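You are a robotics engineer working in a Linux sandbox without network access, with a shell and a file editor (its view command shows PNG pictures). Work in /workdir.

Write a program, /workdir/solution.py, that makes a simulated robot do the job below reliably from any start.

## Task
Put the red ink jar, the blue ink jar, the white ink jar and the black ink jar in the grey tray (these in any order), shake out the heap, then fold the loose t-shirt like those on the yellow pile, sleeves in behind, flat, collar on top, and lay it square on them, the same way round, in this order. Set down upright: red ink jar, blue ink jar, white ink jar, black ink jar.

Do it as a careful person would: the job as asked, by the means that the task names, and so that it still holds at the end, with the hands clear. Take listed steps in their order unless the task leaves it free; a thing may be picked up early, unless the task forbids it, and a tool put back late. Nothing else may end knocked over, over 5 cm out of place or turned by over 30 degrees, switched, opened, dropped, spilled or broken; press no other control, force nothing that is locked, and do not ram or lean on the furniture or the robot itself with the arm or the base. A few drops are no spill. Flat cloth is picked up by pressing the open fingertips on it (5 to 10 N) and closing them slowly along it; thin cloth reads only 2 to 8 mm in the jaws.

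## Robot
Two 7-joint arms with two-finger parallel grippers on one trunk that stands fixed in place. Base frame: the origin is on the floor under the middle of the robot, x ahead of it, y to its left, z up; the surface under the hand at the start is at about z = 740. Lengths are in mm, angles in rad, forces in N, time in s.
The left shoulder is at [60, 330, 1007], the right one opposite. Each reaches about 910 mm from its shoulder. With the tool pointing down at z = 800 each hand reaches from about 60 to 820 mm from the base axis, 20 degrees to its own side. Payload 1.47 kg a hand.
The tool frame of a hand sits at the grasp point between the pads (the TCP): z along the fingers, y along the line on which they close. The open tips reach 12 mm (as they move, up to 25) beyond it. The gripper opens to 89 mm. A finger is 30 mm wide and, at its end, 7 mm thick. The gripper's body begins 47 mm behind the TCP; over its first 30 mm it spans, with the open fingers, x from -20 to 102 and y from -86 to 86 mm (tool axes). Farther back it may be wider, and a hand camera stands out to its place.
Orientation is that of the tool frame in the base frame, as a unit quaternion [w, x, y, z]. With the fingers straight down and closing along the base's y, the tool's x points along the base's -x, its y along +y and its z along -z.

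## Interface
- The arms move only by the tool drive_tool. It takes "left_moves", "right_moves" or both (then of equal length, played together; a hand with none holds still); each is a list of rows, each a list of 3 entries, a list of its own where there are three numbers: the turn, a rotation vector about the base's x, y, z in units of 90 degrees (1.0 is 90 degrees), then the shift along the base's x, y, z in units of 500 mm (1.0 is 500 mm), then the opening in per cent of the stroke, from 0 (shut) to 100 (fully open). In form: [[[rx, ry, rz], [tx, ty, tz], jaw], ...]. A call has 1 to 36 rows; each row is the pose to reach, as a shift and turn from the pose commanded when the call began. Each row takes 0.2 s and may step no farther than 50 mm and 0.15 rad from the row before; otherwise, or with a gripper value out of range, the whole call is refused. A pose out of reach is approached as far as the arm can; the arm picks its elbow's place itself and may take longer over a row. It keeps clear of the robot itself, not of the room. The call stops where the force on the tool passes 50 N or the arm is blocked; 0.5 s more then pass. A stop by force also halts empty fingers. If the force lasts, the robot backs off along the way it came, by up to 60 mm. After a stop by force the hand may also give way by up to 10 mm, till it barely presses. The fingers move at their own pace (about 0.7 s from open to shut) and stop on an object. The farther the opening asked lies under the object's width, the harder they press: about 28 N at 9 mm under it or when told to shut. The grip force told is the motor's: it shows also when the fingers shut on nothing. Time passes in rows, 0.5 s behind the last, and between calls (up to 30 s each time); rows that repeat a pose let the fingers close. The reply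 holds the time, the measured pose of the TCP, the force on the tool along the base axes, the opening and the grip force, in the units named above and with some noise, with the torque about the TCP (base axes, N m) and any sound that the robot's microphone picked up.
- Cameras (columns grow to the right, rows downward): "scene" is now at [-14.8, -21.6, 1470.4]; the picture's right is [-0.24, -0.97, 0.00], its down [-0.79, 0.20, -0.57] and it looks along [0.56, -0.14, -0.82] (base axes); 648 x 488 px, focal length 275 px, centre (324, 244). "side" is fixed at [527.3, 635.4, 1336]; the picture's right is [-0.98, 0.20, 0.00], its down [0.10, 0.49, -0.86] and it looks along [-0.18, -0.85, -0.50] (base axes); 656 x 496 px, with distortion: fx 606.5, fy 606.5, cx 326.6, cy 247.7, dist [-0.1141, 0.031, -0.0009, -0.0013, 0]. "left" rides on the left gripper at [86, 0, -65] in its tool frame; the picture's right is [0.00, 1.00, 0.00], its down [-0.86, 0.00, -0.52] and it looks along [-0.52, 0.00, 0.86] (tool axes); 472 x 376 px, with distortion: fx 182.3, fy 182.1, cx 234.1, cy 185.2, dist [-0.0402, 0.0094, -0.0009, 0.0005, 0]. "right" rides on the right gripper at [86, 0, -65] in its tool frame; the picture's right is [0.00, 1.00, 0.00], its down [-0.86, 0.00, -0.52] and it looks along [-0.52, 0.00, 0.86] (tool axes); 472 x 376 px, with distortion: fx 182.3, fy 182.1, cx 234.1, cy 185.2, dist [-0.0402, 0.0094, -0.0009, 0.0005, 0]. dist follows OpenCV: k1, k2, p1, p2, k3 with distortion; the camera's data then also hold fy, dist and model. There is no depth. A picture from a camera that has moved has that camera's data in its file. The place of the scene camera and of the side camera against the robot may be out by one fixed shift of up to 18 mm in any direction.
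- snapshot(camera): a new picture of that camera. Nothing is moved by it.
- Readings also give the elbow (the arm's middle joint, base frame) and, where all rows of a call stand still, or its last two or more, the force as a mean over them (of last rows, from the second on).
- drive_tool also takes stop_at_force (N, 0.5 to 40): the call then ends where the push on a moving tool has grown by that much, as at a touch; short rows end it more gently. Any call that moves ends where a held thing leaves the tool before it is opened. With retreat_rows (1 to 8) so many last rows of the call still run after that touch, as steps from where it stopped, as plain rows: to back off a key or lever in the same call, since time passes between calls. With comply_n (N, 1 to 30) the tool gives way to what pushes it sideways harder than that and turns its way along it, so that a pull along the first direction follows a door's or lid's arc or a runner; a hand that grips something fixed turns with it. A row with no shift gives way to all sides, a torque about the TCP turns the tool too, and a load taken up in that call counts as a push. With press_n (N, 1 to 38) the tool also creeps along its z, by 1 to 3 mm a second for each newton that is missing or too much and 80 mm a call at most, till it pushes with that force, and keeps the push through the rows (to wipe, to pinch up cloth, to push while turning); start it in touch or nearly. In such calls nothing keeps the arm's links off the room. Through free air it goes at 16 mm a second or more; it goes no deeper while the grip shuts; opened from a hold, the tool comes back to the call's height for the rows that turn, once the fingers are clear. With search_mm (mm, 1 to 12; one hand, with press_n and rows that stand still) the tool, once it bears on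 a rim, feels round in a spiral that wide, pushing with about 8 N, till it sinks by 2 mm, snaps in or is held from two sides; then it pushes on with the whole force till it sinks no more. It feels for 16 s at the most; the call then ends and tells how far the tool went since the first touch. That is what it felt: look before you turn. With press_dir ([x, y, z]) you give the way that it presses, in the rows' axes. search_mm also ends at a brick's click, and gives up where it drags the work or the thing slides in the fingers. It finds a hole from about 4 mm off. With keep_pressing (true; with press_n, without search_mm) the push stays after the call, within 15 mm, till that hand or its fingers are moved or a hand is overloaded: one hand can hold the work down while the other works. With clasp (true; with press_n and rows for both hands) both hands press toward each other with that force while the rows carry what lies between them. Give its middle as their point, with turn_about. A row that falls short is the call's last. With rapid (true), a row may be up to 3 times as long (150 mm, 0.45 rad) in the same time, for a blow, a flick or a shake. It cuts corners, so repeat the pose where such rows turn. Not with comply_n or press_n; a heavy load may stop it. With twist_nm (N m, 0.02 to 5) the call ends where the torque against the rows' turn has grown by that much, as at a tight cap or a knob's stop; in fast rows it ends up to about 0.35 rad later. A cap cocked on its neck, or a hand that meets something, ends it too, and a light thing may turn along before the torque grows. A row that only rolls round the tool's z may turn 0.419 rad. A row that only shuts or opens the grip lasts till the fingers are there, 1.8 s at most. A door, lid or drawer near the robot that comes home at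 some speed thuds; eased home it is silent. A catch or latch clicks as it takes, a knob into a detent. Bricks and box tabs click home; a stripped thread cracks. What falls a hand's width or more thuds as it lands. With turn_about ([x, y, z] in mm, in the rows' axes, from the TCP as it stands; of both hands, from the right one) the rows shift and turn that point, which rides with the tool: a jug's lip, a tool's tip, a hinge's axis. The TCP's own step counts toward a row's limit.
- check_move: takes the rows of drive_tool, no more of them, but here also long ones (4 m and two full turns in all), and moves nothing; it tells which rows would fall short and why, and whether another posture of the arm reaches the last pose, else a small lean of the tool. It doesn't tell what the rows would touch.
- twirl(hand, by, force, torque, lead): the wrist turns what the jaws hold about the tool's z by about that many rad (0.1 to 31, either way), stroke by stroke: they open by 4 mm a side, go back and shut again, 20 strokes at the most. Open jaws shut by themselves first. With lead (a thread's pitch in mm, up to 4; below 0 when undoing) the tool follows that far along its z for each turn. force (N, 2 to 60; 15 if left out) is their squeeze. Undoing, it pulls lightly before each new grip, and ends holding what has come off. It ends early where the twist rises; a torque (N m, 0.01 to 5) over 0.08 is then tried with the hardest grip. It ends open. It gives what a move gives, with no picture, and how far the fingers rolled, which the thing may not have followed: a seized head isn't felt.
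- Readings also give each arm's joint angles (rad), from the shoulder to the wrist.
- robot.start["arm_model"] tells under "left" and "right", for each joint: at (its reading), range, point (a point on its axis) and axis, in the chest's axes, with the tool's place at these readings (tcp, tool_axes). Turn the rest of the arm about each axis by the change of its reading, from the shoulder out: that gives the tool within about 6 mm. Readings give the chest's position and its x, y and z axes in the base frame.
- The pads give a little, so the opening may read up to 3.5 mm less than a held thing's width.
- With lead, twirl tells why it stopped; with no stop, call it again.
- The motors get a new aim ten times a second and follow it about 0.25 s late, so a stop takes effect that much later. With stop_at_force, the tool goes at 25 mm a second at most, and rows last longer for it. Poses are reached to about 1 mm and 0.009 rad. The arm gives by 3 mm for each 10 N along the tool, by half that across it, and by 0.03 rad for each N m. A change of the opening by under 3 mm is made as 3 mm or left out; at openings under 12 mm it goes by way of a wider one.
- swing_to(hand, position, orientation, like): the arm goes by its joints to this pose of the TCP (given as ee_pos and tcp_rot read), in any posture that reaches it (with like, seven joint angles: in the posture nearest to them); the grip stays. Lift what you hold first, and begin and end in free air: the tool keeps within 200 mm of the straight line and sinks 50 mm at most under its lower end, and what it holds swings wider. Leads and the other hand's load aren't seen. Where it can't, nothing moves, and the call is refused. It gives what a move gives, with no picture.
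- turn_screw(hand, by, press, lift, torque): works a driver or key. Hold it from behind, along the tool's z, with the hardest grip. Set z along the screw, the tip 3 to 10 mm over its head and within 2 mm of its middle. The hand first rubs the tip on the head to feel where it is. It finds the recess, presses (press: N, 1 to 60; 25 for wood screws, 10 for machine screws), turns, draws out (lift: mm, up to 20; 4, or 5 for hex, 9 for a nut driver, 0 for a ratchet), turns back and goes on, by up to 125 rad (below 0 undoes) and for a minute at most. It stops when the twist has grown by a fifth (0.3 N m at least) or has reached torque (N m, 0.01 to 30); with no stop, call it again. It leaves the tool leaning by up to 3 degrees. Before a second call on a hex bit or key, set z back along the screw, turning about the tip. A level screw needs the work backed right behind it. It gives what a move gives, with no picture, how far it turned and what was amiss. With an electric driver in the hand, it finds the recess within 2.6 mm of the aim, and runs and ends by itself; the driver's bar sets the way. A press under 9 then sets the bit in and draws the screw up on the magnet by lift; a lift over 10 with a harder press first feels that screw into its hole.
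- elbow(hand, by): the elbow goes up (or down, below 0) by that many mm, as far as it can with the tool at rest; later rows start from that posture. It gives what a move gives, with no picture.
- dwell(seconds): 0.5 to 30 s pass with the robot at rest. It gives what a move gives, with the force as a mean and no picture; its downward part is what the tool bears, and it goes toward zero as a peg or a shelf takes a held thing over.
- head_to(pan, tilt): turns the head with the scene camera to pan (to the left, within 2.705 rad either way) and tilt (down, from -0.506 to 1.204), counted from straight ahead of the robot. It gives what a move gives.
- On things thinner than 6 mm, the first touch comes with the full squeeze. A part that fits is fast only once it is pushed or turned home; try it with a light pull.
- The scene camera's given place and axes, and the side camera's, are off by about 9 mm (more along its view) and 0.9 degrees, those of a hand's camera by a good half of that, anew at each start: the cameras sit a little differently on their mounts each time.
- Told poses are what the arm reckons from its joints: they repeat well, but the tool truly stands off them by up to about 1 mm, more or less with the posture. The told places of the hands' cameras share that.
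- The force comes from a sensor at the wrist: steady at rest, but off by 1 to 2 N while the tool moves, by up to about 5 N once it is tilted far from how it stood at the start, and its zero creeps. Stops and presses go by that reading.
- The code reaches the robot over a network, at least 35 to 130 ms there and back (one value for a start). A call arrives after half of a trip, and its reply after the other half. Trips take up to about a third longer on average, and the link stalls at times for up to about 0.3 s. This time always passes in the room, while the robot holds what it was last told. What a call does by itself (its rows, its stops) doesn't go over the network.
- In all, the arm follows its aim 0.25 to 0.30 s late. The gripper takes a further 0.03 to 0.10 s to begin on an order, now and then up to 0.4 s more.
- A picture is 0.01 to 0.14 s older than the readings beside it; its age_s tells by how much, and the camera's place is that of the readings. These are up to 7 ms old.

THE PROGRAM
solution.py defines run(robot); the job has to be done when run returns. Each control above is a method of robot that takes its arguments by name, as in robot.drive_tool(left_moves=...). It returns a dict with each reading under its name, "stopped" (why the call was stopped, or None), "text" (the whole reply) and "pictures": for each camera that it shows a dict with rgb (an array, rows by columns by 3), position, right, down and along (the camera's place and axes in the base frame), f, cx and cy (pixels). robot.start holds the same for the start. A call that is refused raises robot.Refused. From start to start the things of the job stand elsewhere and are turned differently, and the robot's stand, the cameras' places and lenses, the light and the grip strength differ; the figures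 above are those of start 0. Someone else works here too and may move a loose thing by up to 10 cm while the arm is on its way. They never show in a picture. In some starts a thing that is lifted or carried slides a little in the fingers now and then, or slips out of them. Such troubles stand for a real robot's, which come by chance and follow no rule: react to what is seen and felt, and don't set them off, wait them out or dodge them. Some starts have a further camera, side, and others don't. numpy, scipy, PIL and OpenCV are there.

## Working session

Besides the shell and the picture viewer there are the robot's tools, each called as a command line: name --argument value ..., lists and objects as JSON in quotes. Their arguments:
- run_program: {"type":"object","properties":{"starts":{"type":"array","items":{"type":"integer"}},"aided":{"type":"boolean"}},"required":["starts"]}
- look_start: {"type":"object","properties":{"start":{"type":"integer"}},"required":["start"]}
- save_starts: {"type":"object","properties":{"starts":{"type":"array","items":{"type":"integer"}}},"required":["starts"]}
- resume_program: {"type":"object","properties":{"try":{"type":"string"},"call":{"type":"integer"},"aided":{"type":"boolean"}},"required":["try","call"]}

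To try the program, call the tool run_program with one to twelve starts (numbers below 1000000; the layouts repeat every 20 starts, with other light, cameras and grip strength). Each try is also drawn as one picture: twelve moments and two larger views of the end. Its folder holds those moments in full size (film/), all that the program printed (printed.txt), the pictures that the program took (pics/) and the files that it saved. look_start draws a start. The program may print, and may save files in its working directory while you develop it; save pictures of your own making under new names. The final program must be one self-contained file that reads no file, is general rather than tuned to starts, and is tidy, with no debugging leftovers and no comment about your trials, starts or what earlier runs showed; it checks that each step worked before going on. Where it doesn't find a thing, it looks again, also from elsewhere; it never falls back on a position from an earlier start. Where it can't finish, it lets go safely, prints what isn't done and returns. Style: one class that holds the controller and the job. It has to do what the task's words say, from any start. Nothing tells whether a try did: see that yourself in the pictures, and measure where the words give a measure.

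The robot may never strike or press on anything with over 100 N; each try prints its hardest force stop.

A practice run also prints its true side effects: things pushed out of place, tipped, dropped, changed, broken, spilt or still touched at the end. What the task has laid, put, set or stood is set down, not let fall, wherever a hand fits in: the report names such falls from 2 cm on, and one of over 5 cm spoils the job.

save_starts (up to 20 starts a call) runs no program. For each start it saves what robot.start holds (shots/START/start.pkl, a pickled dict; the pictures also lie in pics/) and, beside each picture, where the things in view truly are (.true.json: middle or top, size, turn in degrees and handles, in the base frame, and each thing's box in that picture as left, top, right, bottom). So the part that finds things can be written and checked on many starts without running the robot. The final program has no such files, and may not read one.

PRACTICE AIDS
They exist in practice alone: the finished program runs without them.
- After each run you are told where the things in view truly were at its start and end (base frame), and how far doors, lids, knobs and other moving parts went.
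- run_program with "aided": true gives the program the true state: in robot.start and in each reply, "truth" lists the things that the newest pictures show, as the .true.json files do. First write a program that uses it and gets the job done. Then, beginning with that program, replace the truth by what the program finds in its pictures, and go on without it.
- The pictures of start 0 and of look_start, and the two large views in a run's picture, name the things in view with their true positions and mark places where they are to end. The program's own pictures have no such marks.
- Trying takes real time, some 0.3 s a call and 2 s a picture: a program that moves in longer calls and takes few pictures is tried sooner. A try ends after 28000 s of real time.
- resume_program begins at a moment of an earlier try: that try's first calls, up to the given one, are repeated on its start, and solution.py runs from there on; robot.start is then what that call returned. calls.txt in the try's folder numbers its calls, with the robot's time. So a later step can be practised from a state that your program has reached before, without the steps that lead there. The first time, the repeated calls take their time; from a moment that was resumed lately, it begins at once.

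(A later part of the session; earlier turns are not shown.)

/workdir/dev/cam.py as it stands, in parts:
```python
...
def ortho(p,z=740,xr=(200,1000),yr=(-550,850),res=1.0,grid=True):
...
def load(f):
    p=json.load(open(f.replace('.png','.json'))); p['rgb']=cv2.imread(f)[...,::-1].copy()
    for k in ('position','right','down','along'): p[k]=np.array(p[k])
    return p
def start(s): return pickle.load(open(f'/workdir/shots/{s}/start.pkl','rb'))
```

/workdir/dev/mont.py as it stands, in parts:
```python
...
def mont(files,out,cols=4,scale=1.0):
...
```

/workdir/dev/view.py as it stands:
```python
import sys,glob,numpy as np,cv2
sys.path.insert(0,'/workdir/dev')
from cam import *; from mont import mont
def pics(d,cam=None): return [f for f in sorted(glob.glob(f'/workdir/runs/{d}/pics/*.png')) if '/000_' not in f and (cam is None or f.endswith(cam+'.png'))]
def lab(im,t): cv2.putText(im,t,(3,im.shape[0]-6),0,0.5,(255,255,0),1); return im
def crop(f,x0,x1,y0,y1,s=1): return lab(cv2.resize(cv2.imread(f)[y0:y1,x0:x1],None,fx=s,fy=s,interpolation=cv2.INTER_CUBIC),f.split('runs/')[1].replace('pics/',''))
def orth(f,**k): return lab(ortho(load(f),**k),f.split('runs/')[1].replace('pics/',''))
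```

View /workdir/pics/m1.png

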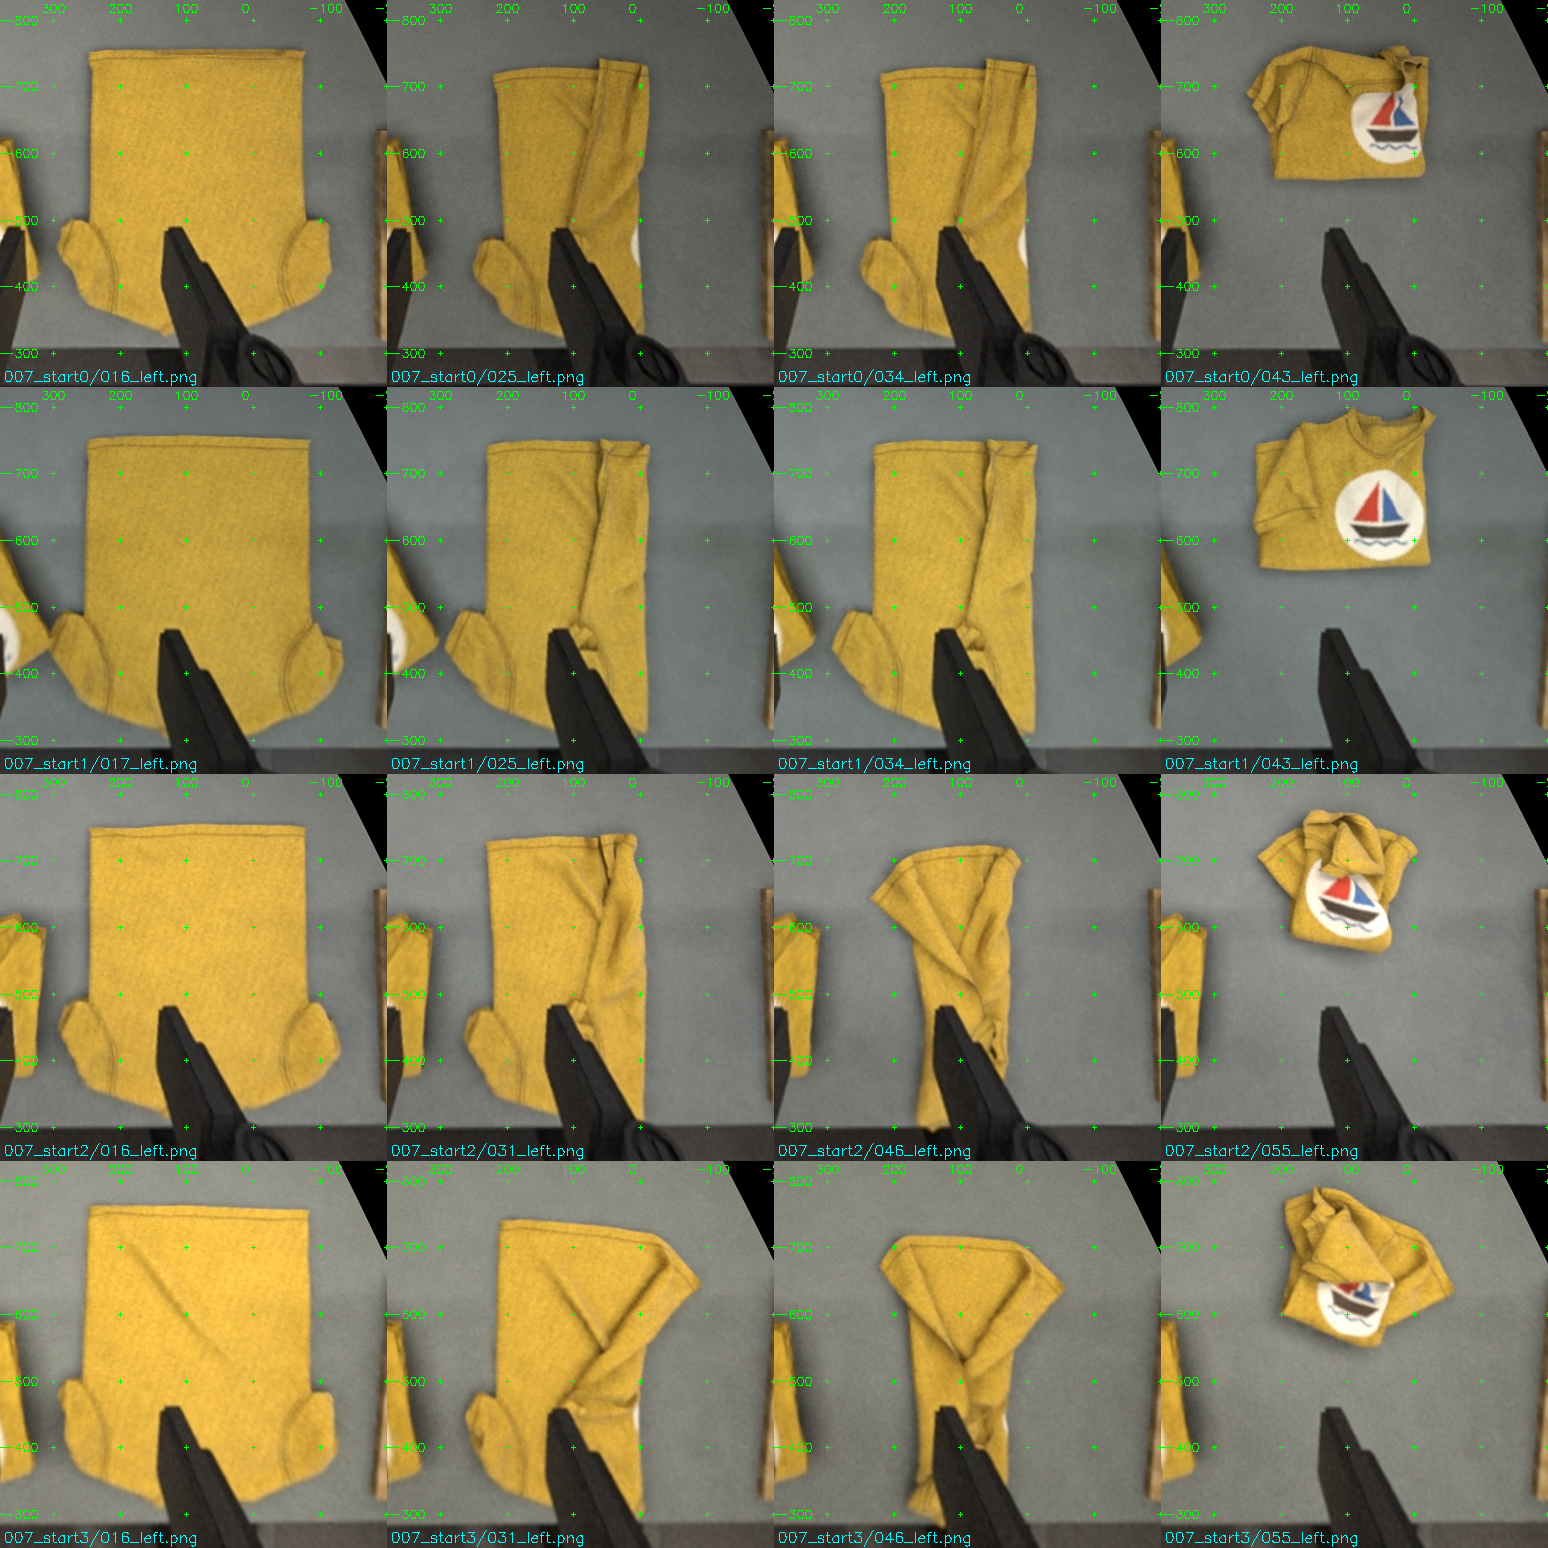

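View /workdir/pics/m2.png

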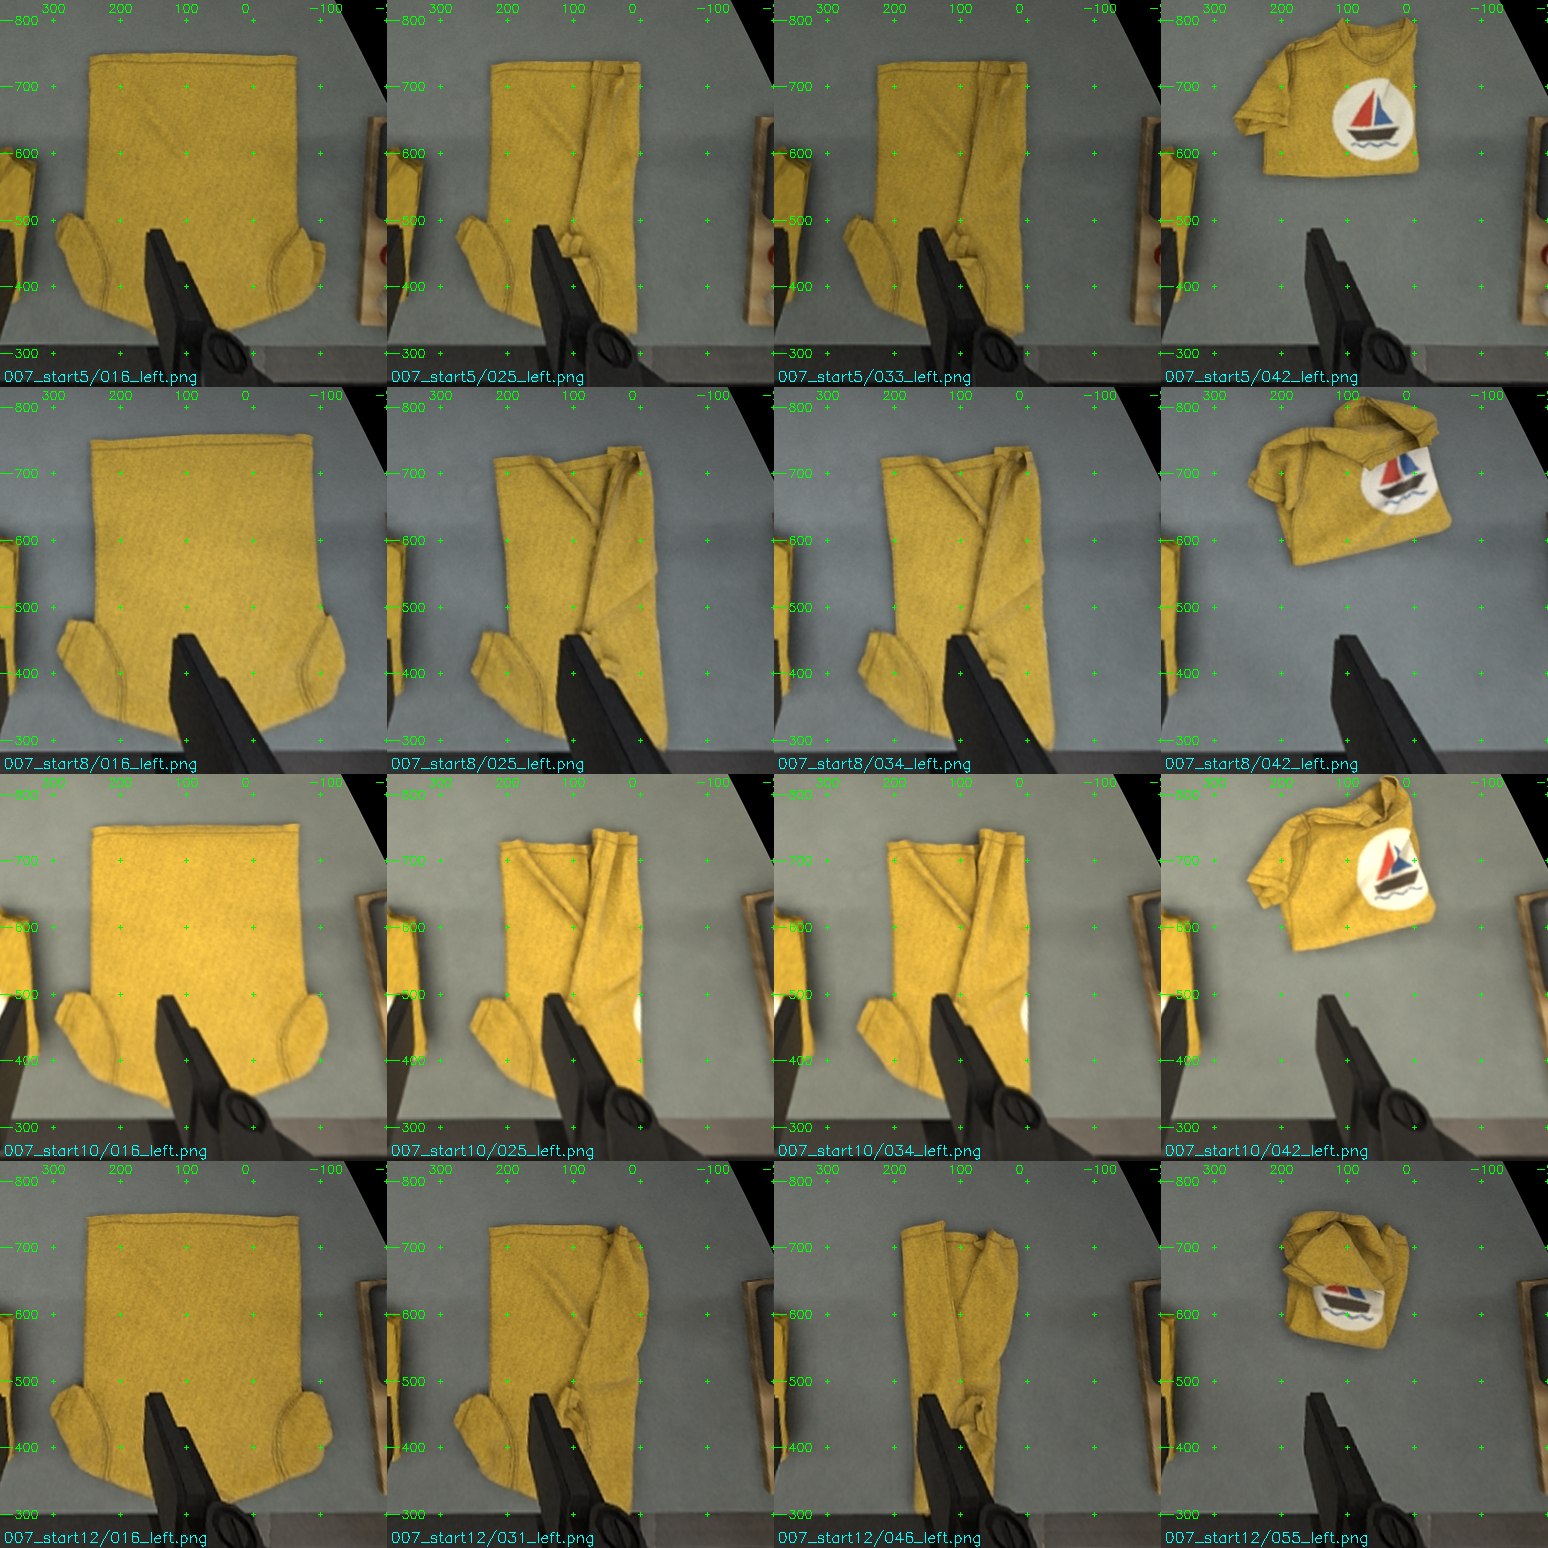

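```bash
cd /workdir; python -c "
import sys; sys.path.insert(0,'dev')
from view import *
ims=[]
for s in (0,1,2,3,5,8,10,12):
    f=pics(f'007_start{s}','side')
    ims.append(crop(f[-1],130,530,60,400,1))
for s in (1,2,8,12):
    f=pics(f'007_start{s}','right')
    ims.append(crop(f[-1],36,436,0,340,1))
mont(ims,'pics/m1.png',4)
"; sed -n 24,36p runs/007_start0/calls.txt | cut -c1-400; cat runs/007_start1/log.txt | cut -c1-260
```

```text
24 47.2 s drive_tool
25 49.4 s drive_tool
26 52.2 s drive_tool
27 52.3 s snapshot
28 52.4 s snapshot
29 54.8 s drive_tool
30 57.2 s drive_tool
31 61.0 s drive_tool
32 63.3 s drive_tool
33 65.0 s drive_tool
34 65.1 s snapshot
35 65.2 s snapshot
36 65.3 s snapshot
[9.2 w71] edge | L [484.7, 146.3, 770.1, 179.9, -0.0, -0.3] F[-0.5, -0.7, 4.2] o7.8 g6.3 | R [587.8, 18.1, 769.0, 179.9, -0.1, 0.2] F[0.0, 0.4, 2.2] o3.1 g4.4 
[13.7 w212] laid | L [350.0, 281.0, 774.5, 179.7, 0.0, 0.1] F[0.6, -2.0, 2.5] o7.8 g6.1 | R [350.5, -109.6, 775.0, 180.1, 0.1, -0.3] F[0.2, 2.2, 0.4] o3.1 g5.0 
   truth {'top_z': 782.0, 'own_corners': [[601.0, 282.0, 746.0], [598.0, -39.0, 742.0], [358.0, -99.0, 741.0], [364.0, 315.0, 746.0]], 'lies_open': 0.61, 'neck': [432.0, 112.0, 746.0]}
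[20.7 w324] edge | L [584.2, 268.0, 767.9, 89.4, 0.2, -0.2] F[0.8, -0.5, 3.2] o2.5 g27.8 | R [580.7, -24.1, 767.3, 269.5, 0.2, -0.0] F[0.7, 0.3, 3.3] o1.6 g28.0 
[27.5 w418] laid | L [733.7, 232.6, 768.9, 89.8, 10.0, -0.3] F[-0.1, -0.7, 2.9] o2.5 g28.2 | R [734.0, -63.3, 769.1, 269.9, 9.8, -0.1] F[-0.2, 0.6, 2.6] o1.6 g27.6 
   truth {'top_z': 771.0, 'own_corners': [[749.0, 246.0, 742.0], [747.0, -76.0, 746.0], [443.0, -97.0, 741.0], [449.0, 264.0, 741.0]], 'lies_open': 0.94, 'neck': [326.0, 93.0, 742.0]}
flat 321.980063136056 [(np.float64(173.30061588042642), np.float64(302.33904236050114)), (np.float64(-187.74825697684784), np.float64(301.4955920111528)), (np.float64(0.0), np.float64(422.0758225722009))]
[36.4 w462] edge | L [719.9, -57.6, 770.9, 179.3, 22.1, -0.4] F[-0.1, -2.0, 6.9] o1.9 g27.7 | R [460.1, -78.9, 769.3, 178.9, 0.1, 0.3] F[-1.1, -1.7, 9.1] o4.7 g11.5 
[39.8 w511] folded | L [720.6, 44.3, 772.6, 178.6, 22.3, 0.2] F[-2.2, -1.4, 8.2] o1.9 g28.1 | R [447.7, 111.7, 772.3, 178.9, -0.2, -0.1] F[0.8, -1.4, 6.4] o4.0 g27.3 
   truth {'top_z': 769.0, 'own_corners': [[741.0, 228.0, 742.0], [737.0, 50.0, 761.0], [431.0, 120.0, 754.0], [450.0, 257.0, 741.0]], 'lies_open': 0.66, 'neck': [327.0, 68.0, 742.0]}
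[48.1 w541] edge | L [503.3, 259.8, 870.7, 179.0, 2.5, 0.1] F[0.0, -0.1, 0.4] o36.0 g0.2 | R [682.7, 125.2, 900.1, 179.1, 17.7, -0.0] F[-0.1, 0.1, 0.1] o36.0 g0.2 
[49.9 w544] folded | L [451.9, 291.5, 792.0, 179.1, -0.0, -0.1] F[0.1, 0.0, 0.3] o0.0 g22.5 | R [683.5, 126.8, 896.8, 179.3, 17.8, 0.1] F[0.1, 0.0, 0.3] o0.0 g21.6 
   truth {'top_z': 769.0, 'own_corners': [[741.0, 228.0, 742.0], [737.0, 50.0, 761.0], [431.0, 120.0, 754.0], [450.0, 257.0, 741.0]], 'lies_open': 0.66, 'neck': [327.0, 68.0, 742.0]}
[58.4 w583] edge | L [375.7, 165.8, 767.7, 268.9, -0.0, -0.2] F[-0.6, -0.2, 3.1] o4.0 g7.3 | R [373.5, 18.0, 769.8, 89.1, 0.2, 0.1] F[0.0, 0.1, 4.2] o4.7 g28.0 
[61.8 w642] half | L [725.4, 159.5, 779.3, 269.3, 20.1, 0.1] F[-0.1, -0.6, 0.8] o3.7 g7.2 | R [722.7, 11.0, 779.6, 88.8, 20.1, 0.0] F[0.2, 0.4, 2.6] o4.3 g27.7 
[61.8]            | [725, 160, 779, 269, 20, 0] q[-0.24, 0.9, 0.64, 1.54, -0.98, 0.65, 2.42] e[317, 359, 1155] | [723, 11, 780, 89, 20, 0] q[0.37, 1.01, 0.23, 1.17, -0.54, 0.72, 2.41] e[313, -220, 1120] 
   truth {'top_z': 776.0, 'own_corners': [[743.0, 235.0, 742.0], [748.0, 65.0, 748.0], [674.0, 64.0, 756.0], [648.0, 152.0, 767.0]], 'lies_open': 0.34, 'neck': [775.0, 51.0, 744.0]}
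   truth {'top_z': 776.0, 'own_corners': [[743.0, 235.0, 742.0], [748.0, 65.0, 748.0], [674.0, 64.0, 756.0], [648.0, 152.0, 767.0]], 'lies_open': 0.34, 'neck': [775.0, 51.0, 744.0]}
[71.5 w753] edge | L [699.5, 86.3, 774.2, 89.4, 0.6, -0.2] F[0.5, -0.3, 7.0] o21.1 g1.5 | R [609.5, -88.7, 1020.2, 179.9, 10.0, -0.0] F[-0.3, 0.0, 0.1] o59.5 g0.1 
   truth {'top_z': 790.0, 'own_corners': [[743.0, 225.0, 743.0], [701.0, 67.0, 758.0], [666.0, 64.0, 753.0], [641.0, 154.0, 768.0]], 'lies_open': 0.3, 'neck': [718.0, 54.0, 748.0]}
[74.3 w808] lifted | L [517.9, 86.5, 1017.3, 89.2, 0.2, 0.2] F[0.0, -0.4, -0.3] o8.7 g27.5 | R [609.8, -88.8, 1020.0, 179.9, 10.0, -0.0] F[0.0, -0.2, 0.3] o59.5 g0.1 
   truth {'top_z': 1034.0, 'own_corners': [[542.0, 92.0, 908.0], [520.0, 67.0, 1002.0], [507.0, 62.0, 952.0], [571.0, 133.0, 835.0]], 'lies_open': 0.12, 'neck': [535.0, 53.0, 992.0]}
```

View /workdir/pics/m1.png

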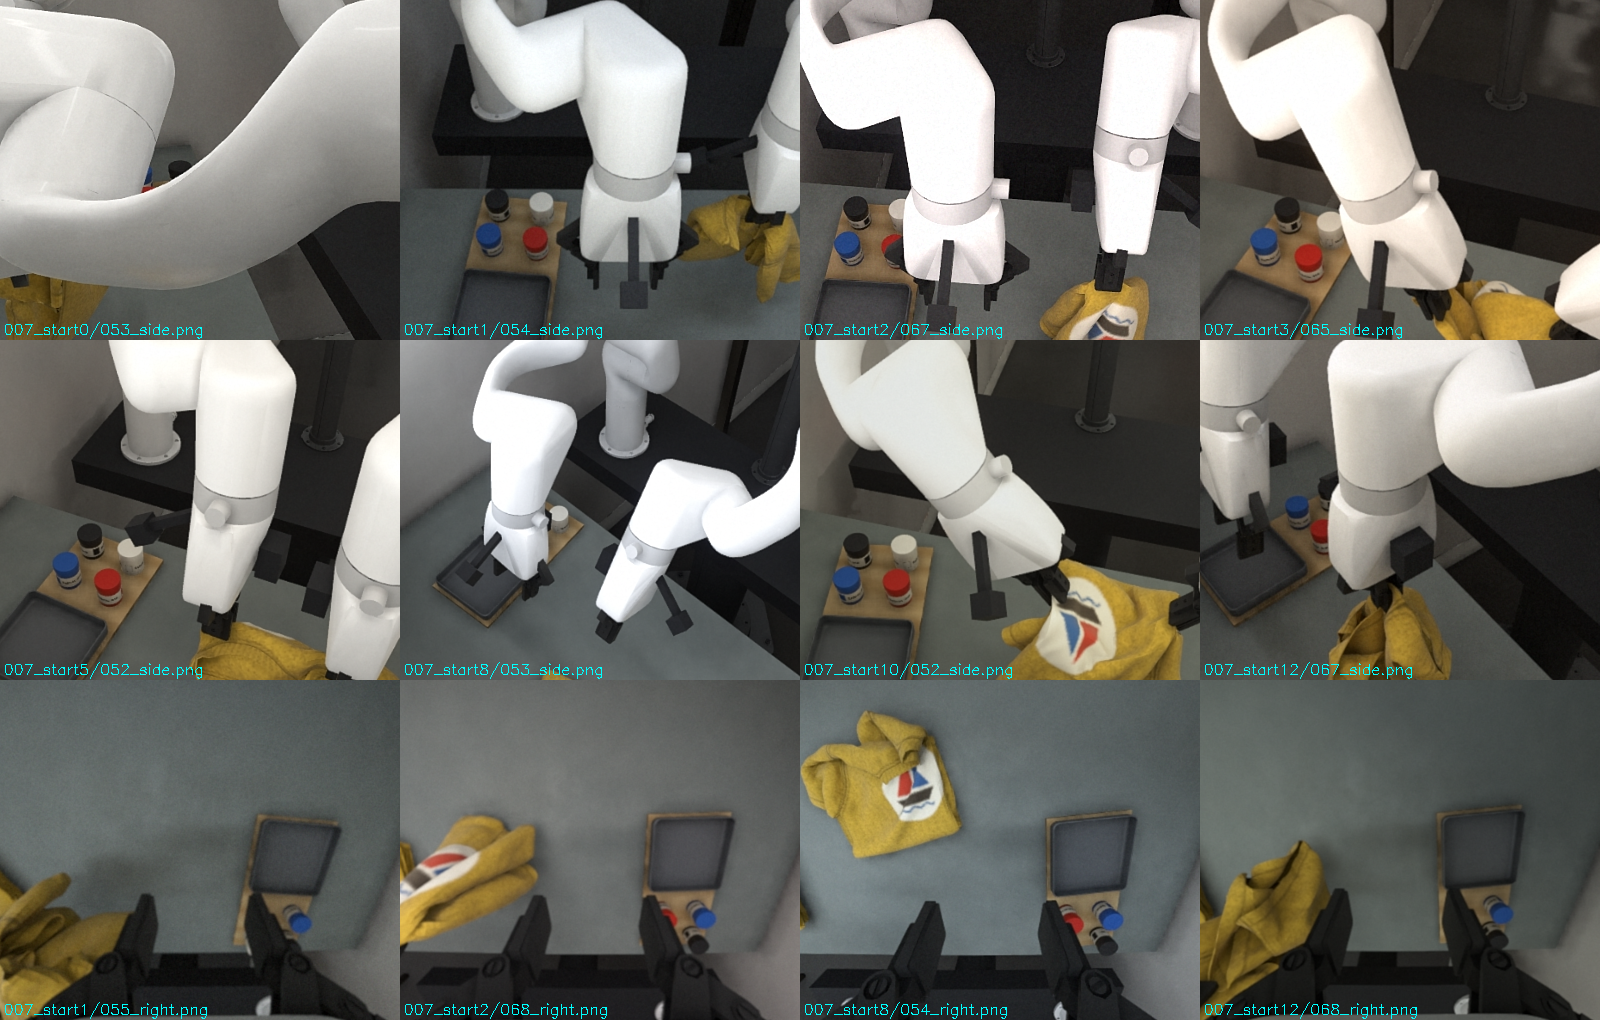

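```bash
cd /workdir; python - <<'E'
import json,glob,pickle
t=json.load(open('shots/0/pics/000_scene.true.json')) if glob.glob('shots/0/pics/*.true.json') else None
print(glob.glob('shots/0/*'),glob.glob('shots/0/*/*'))
for x in (t if isinstance(t,list) else t.get('things',t)): print(x)
E
python -c "
import sys; sys.path.insert(0,'dev')
from view import *
ims=[]
for s in range(20):
    p=start(s)['pictures']['left']
    ims.append(lab(np.ascontiguousarray(p['rgb'][...,::-1]),str(s)))
mont(ims[:12],'pics/m1.png',4,0.85)
"
```

```text
['shots/0/start.pkl', 'shots/0/pics'] ['shots/0/pics/000_scene.png', 'shots/0/pics/000_left.json', 'shots/0/pics/000_left.png', 'shots/0/pics/000_side.true.json', 'shots/0/pics/000_scene.json', 'shots/0/pics/000_scene.true.json', 'shots/0/pics/000_right.true.json', 'shots/0/pics/000_right.png', 'shots/0/pics/000_left.true.json', 'shots/0/pics/000_side.json', 'shots/0/pics/000_right.json', 'shots/0/pics/000_side.png']
{'name': 'red ink jar', 'centre': [425.0, -236.0, 774.0], 'size': [42.0, 42.0, 51.0], 'yaw': -179.0, 'tilt': 0, 'foot_top_z': [749.0, 800.0], 'box': [345, 235, 360, 255]}
{'name': 'jar tray', 'top': [556.0, -273.0, 753.0], 'size': [144.0, 144.0], 'yaw': -89.0}
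{'name': 'blue ink jar', 'centre': [427.0, -316.0, 774.0], 'size': [42.0, 42.0, 51.0], 'yaw': -139.0, 'tilt': 0, 'foot_top_z': [749.0, 800.0], 'box': [369, 230, 385, 249]}
{'name': 'white ink jar', 'centre': [353.0, -237.0, 774.0], 'size': [42.0, 42.0, 51.0], 'yaw': -99.0, 'tilt': 0, 'foot_top_z': [749.0, 800.0], 'box': [352, 254, 368, 274]}
{'name': 'black ink jar', 'centre': [355.0, -317.0, 774.0], 'size': [42.0, 42.0, 51.0], 'yaw': -59.0, 'tilt': 0, 'foot_top_z': [749.0, 800.0], 'box': [377, 248, 394, 269]}
{'name': 'yellow t-shirt', 'centre': [539.0, 93.0, 772.0], 'corners': [[438.0, 144.0, 744.0], [587.0, -24.0, 748.0], [638.0, 49.0, 742.0], [468.0, 193.0, 744.0]], 'top_z': 851.0, 'own_corners': [[460.0, 89.0, 741.0], [532.0, 97.0, 741.0], [588.0, -5.0, 741.0], [484.0, 170.0, 741.0]], 'lies_open': 0.21, 'neck': [623.0, 71.0, 745.0], 'box': [211, 211, 277, 271]}
{'name': 'jar board', 'centre': [476.0, -275.0, 744.0], 'size': [160.0, 320.0, 9.0], 'yaw': -89.0, 'tilt': 0, 'foot_top_z': [740.0, 749.0], 'box': [322, 204, 400, 284]}
{'name': 'grey tray', 'centre': [556.0, -273.0, 761.0], 'size': [150.0, 150.0, 25.0], 'yaw': -89.0, 'tilt': 0, 'foot_top_z': [749.0, 774.0], 'box': [325, 194, 379, 237]}
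```

View /workdir/pics/m1.png

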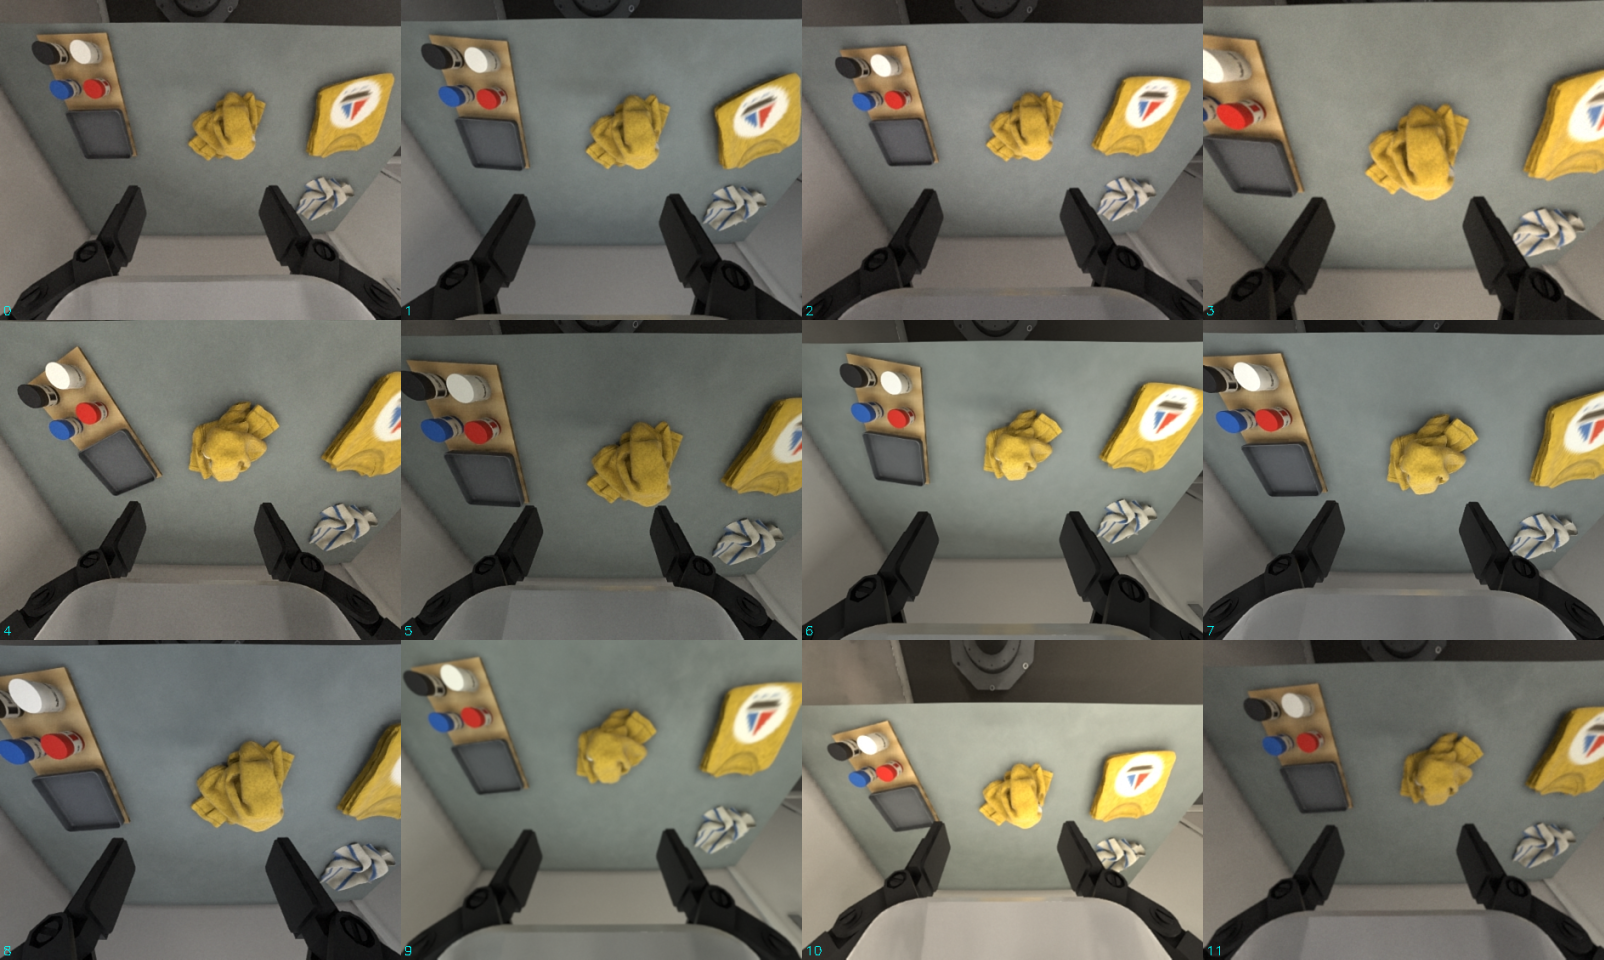

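```bash
cd /workdir; python - <<'E'
import sys; sys.path.insert(0,'dev')
from view import *
import json
ims=[]
for s in (3,5,8,0,4,7,6,11):
    p=start(s)['pictures']['left']
    t=[x for x in json.load(open(f'shots/{s}/pics/000_left.true.json')) if x['name']=='yellow t-shirt'][0]
    im=ortho(p,z=745,xr=(400,700),yr=(-70,230),res=0.75)
    for k,c in enumerate(t['own_corners']+[t['neck']]):
        cv2.circle(im,(int((230-c[1])/.75),int((700-c[0])/.75)),4,[(255,0,0),(255,0,0),(0,0,255),(0,0,255),(255,255,255)][k],-1)
    ims.append(lab(im,str(s)+' '+str(np.round(p['position']))))
mont(ims,'pics/m1.png',4)
E
```

```text
Traceback (most recent call last):
  File "<stdin>", line 7, in <module>
TypeError: string indices must be integers, not 'str'
```

View /workdir/pics/m1.png

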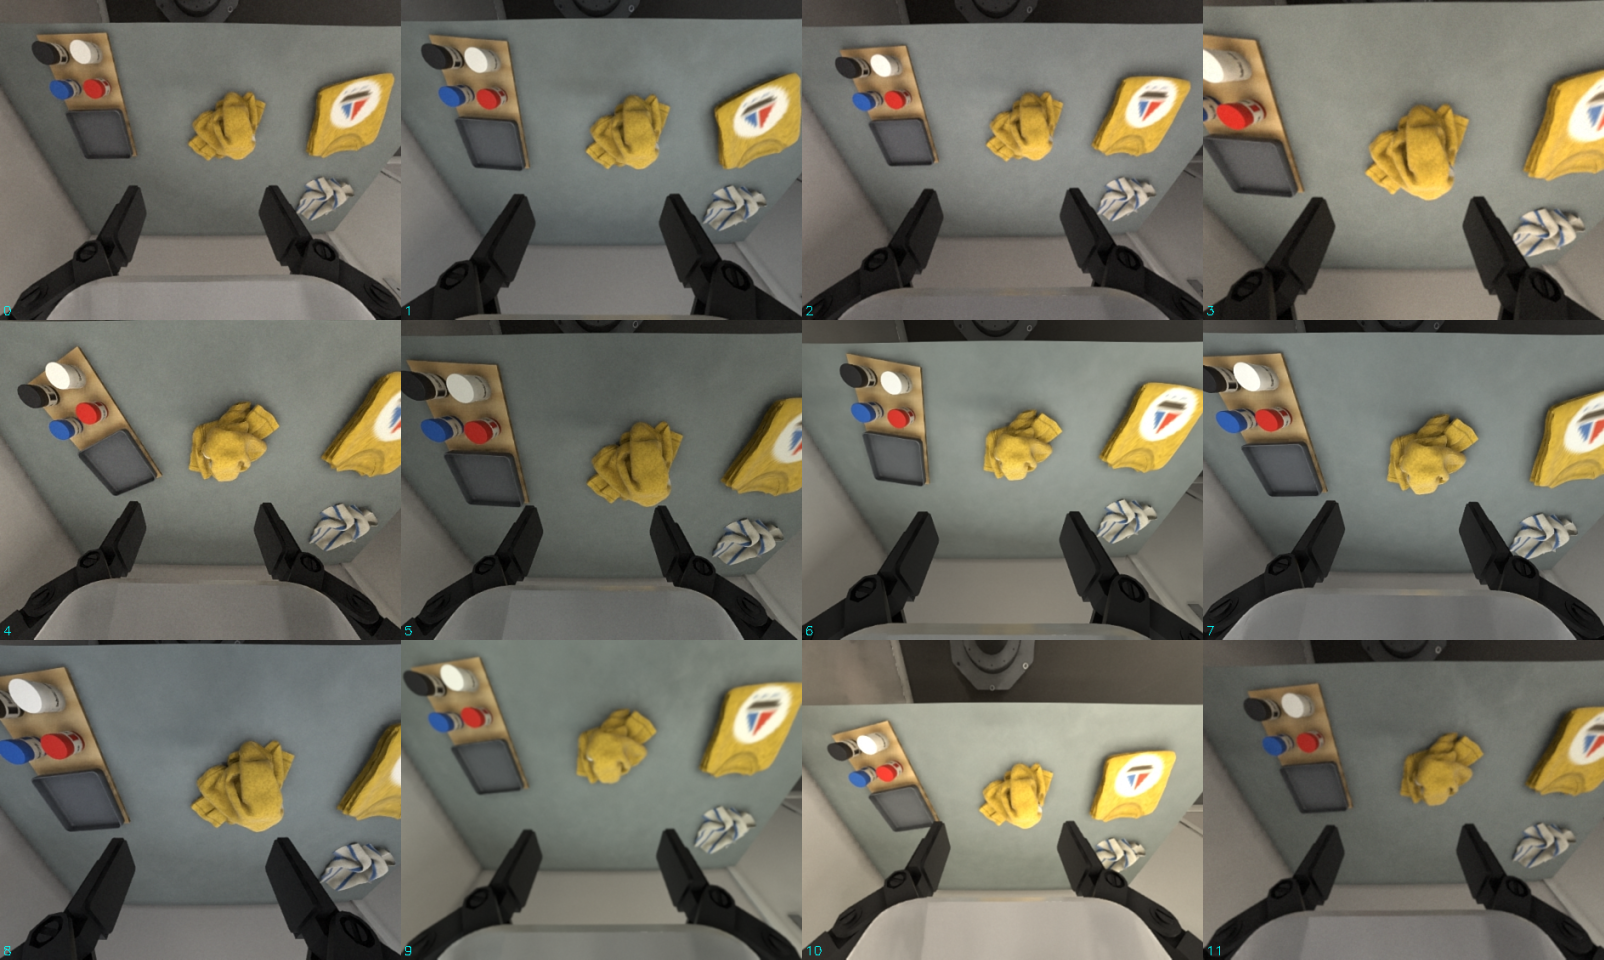

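```bash
cd /workdir; cat >> dev/cam.py <<'E'
def true(s,cam='scene'):
    t=json.load(open(f'/workdir/shots/{s}/pics/000_{cam}.true.json'))
    return {x['name']:x for x in (t if isinstance(t,list) else t['things'])}
E
python - <<'E'
import sys; sys.path.insert(0,'dev')
from view import *
import json
ims=[]
for s in (3,5,8,0,4,7,6,11):
    p=start(s)['pictures']['left']
    t=true(s,'left')['yellow t-shirt']
    im=ortho(p,z=745,xr=(400,700),yr=(-70,230),res=0.75)
    for k,c in enumerate(t['own_corners']+[t['neck']]):
        cv2.circle(im,(int((230-c[1])/.75),int((700-c[0])/.75)),4,[(255,0,0),(255,0,0),(0,0,255),(0,0,255),(255,255,255)][k],-1)
    ims.append(lab(im,str(s)+' '+str(np.round(p['position']))))
mont(ims,'pics/m3.png',4)
for k,v in true(0,'left').items(): print(v)
E
```

```text
{'name': 'red ink jar', 'centre': [425.0, -236.0, 774.0], 'size': [42.0, 42.0, 51.0], 'yaw': -179.0, 'tilt': 0, 'foot_top_z': [749.0, 800.0], 'box': [97, 91, 131, 117]}
{'name': 'jar tray', 'top': [556.0, -273.0, 753.0], 'size': [144.0, 144.0], 'yaw': -89.0}
{'name': 'blue ink jar', 'centre': [427.0, -316.0, 774.0], 'size': [42.0, 42.0, 51.0], 'yaw': -139.0, 'tilt': 0, 'foot_top_z': [749.0, 800.0], 'box': [58, 93, 96, 117]}
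{'name': 'white ink jar', 'centre': [353.0, -237.0, 774.0], 'size': [42.0, 42.0, 51.0], 'yaw': -99.0, 'tilt': 0, 'foot_top_z': [749.0, 800.0], 'box': [82, 46, 121, 76]}
{'name': 'black ink jar', 'centre': [355.0, -317.0, 774.0], 'size': [42.0, 42.0, 51.0], 'yaw': -59.0, 'tilt': 0, 'foot_top_z': [749.0, 800.0], 'box': [37, 47, 82, 77]}
{'name': 'yellow t-shirt', 'centre': [539.0, 93.0, 772.0], 'corners': [[438.0, 144.0, 744.0], [587.0, -24.0, 748.0], [638.0, 49.0, 742.0], [468.0, 193.0, 744.0]], 'top_z': 851.0, 'own_corners': [[460.0, 89.0, 741.0], [532.0, 97.0, 741.0], [588.0, -5.0, 741.0], [484.0, 170.0, 741.0]], 'lies_open': 0.21, 'neck': [623.0, 71.0, 745.0], 'box': [221, 108, 313, 189]}
{'name': 'jar board', 'centre': [476.0, -275.0, 744.0], 'size': [160.0, 320.0, 9.0], 'yaw': -89.0, 'tilt': 0, 'foot_top_z': [740.0, 749.0], 'box': [42, 38, 163, 183]}
{'name': 'grey tray', 'centre': [556.0, -273.0, 761.0], 'size': [150.0, 150.0, 25.0], 'yaw': -89.0, 'tilt': 0, 'foot_top_z': [749.0, 774.0], 'box': [76, 128, 157, 188]}
```

View /workdir/pics/m3.png

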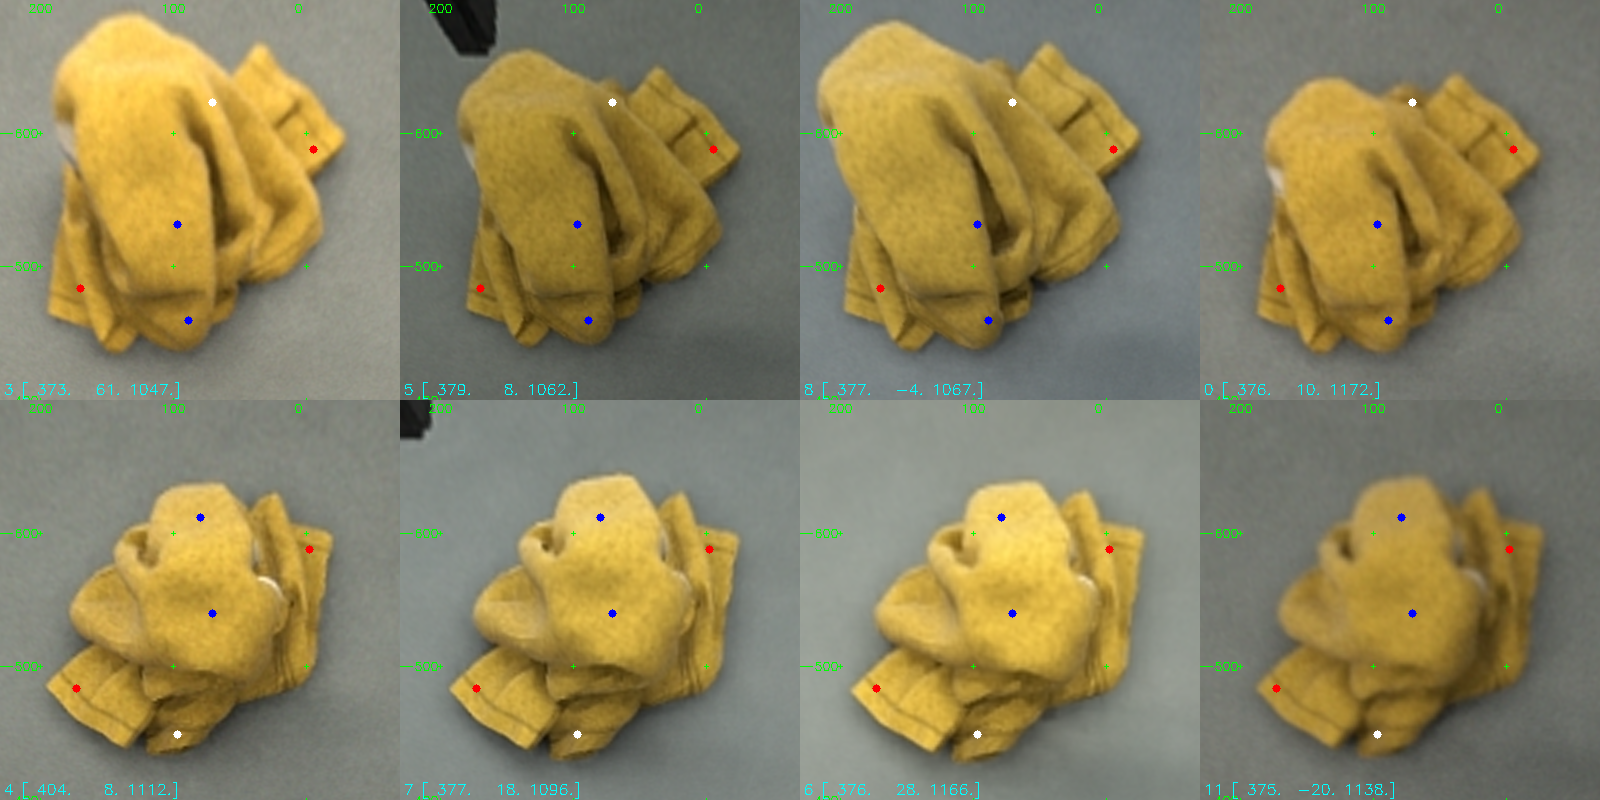

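```bash
cd /workdir; python - <<'E'
import sys; sys.path.insert(0,'dev')
from view import *
for s in range(20):
    T={}
    for c in ('scene','left','right','side'):
        try: T.update(true(s,c))
        except Exception as e: pass
    st=start(s)
    print(s, T['jar board']['foot_top_z'], T['grey tray']['centre'][:2], T['grey tray']['yaw'], [k for k in T if 'jar' not in k and 'tray' not in k], list(st['pictures']), np.round(st['left_ee_pos']), np.round(st['left_joint angles'][6],2), np.round(st['right_joint angles'][6],2))
for k,v in T.items():
    if 'jar' not in k: print(v)
print({k:(v if k!='rgb' else v.shape) for k,v in st['pictures']['left'].items()}); print(st.keys())
E
```

```text
0 [740.0, 749.0] [556.0, -273.0] -89.0 ['yellow t-shirt'] ['scene', 'right', 'left', 'side'] [ 463.   10. 1108.] -2.44 2.66
1 [740.0, 749.0] [564.0, -274.0] -95.0 ['yellow t-shirt'] ['scene', 'right', 'left', 'side'] [ 462.   16. 1077.] -2.46 2.78
2 [740.0, 749.0] [577.0, -268.0] -88.0 ['yellow t-shirt'] ['scene', 'right', 'left', 'side'] [ 462.   23. 1110.] -2.47 2.83
3 [740.0, 749.0] [568.0, -267.0] -96.0 ['yellow t-shirt', 'folded yellow t-shirt'] ['scene', 'right', 'left', 'side'] [459.  61. 982.] -2.55 2.7
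4 [740.0, 749.0] [585.0, -207.0] -66.0 ['yellow t-shirt'] ['scene', 'right', 'left', 'side'] [ 490.    8. 1047.] -2.44 2.64
5 [740.0, 749.0] [573.0, -266.0] -93.0 ['yellow t-shirt'] ['scene', 'right', 'left', 'side'] [ 462.    9. 1003.] -2.44 2.6
6 [740.0, 749.0] [564.0, -271.0] -100.0 ['yellow t-shirt'] ['scene', 'right', 'left', 'side'] [ 462.   28. 1102.] -2.48 2.71
7 [740.0, 749.0] [569.0, -283.0] -88.0 ['yellow t-shirt'] ['scene', 'right', 'left', 'side'] [ 463.   17. 1032.] -2.46 2.56
8 [740.0, 749.0] [570.0, -272.0] -84.0 ['yellow t-shirt'] ['scene', 'right', 'left', 'side'] [ 463.   -4. 1003.] -2.41 2.57
9 [740.0, 749.0] [528.0, -317.0] -84.0 ['yellow t-shirt'] ['scene', 'right', 'left', 'side'] [ 463.   -5. 1109.] -2.43 2.5
10 [740.0, 749.0] [581.0, -257.0] -79.0 ['yellow t-shirt'] ['scene', 'right', 'left', 'side'] [ 389.   47. 1073.] -2.45 2.76
11 [740.0, 749.0] [574.0, -258.0] -86.0 ['yellow t-shirt'] ['scene', 'right', 'left', 'side'] [ 462.  -20. 1074.] -2.4 2.85
12 [740.0, 749.0] [577.0, -251.0] -84.0 ['yellow t-shirt'] ['scene', 'right', 'left', 'side'] [ 390.   39. 1047.] -2.44 2.68
13 [740.0, 749.0] [563.0, -268.0] -92.0 ['yellow t-shirt'] ['scene', 'right', 'left', 'side'] [ 462.   27. 1032.] -2.48 2.66
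14 [740.0, 749.0] [578.0, -287.0] -88.0 ['yellow t-shirt', 'folded yellow t-shirt'] ['scene', 'right', 'left', 'side'] [ 459.   55. 1006.] -2.54 2.53
15 [740.0, 749.0] [571.0, -257.0] -85.0 ['yellow t-shirt'] ['scene', 'right', 'left', 'side'] [ 462.   18. 1087.] -2.46 2.6
16 [740.0, 749.0] [582.0, -228.0] -87.0 ['yellow t-shirt'] ['scene', 'right', 'left', 'side'] [ 463.    8. 1085.] -2.45 2.62
17 [740.0, 749.0] [577.0, -273.0] -90.0 ['yellow t-shirt'] ['scene', 'right', 'left', 'side'] [ 463.  -10. 1046.] -2.42 2.59
18 [740.0, 749.0] [558.0, -289.0] -91.0 ['yellow t-shirt'] ['scene', 'right', 'left', 'side'] [ 495.   20. 1021.] -2.46 2.7
19 [740.0, 749.0] [582.0, -233.0] -84.0 ['yellow t-shirt'] ['scene', 'right', 'left', 'side'] [ 462.   35. 1030.] -2.5 2.8
{'name': 'yellow t-shirt', 'centre': [533.0, 75.0, 772.0], 'corners': [[434.0, 119.0, 742.0], [604.0, -24.0, 744.0], [634.0, 24.0, 744.0], [485.0, 192.0, 748.0]], 'top_z': 851.0, 'own_corners': [[612.0, 80.0, 741.0], [540.0, 71.0, 741.0], [484.0, 173.0, 741.0], [588.0, -2.0, 741.0]], 'lies_open': 0.2, 'neck': [449.0, 97.0, 745.0], 'box': [265, 319, 389, 416]}
{'name': 'grey tray', 'centre': [582.0, -233.0, 761.0], 'size': [150.0, 150.0, 25.0], 'yaw': -84.0, 'tilt': 0, 'foot_top_z': [749.0, 774.0], 'box': [177, 254, 271, 324]}
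{'position': array([ 375. ,   35.9, 1094. ]), 'right': array([-5.e-04,  1.e+00,  4.e-04]), 'down': array([8.572e-01, 3.000e-04, 5.151e-01]), 'along': array([ 5.151e-01,  7.000e-04, -8.572e-01]), 'f': 182.3, 'cx': 234.1, 'cy': 185.2, 'fy': 182.1, 'dist': array([-0.0402,  0.0094, -0.0009,  0.0005,  0.    ]), 'model': 'radial', 'age_s': 0.101, 'rgb': (376, 472, 3)}
dict_keys(['stopped', 'text', 'time_s', 'left_ee_pos', 'left_tcp_rot', 'left_ft_force', 'left_ft_torque', 'left_opening', 'left_grip_force', 'left_joint angles', 'left_elbow', 'right_ee_pos', 'right_tcp_rot', 'right_ft_force', 'right_ft_torque', 'right_opening', 'right_grip_force', 'right_joint angles', 'right_elbow', 'chest position', 'chest axes', 'head pan, tilt', 'pictures', 'arm_model'])
```

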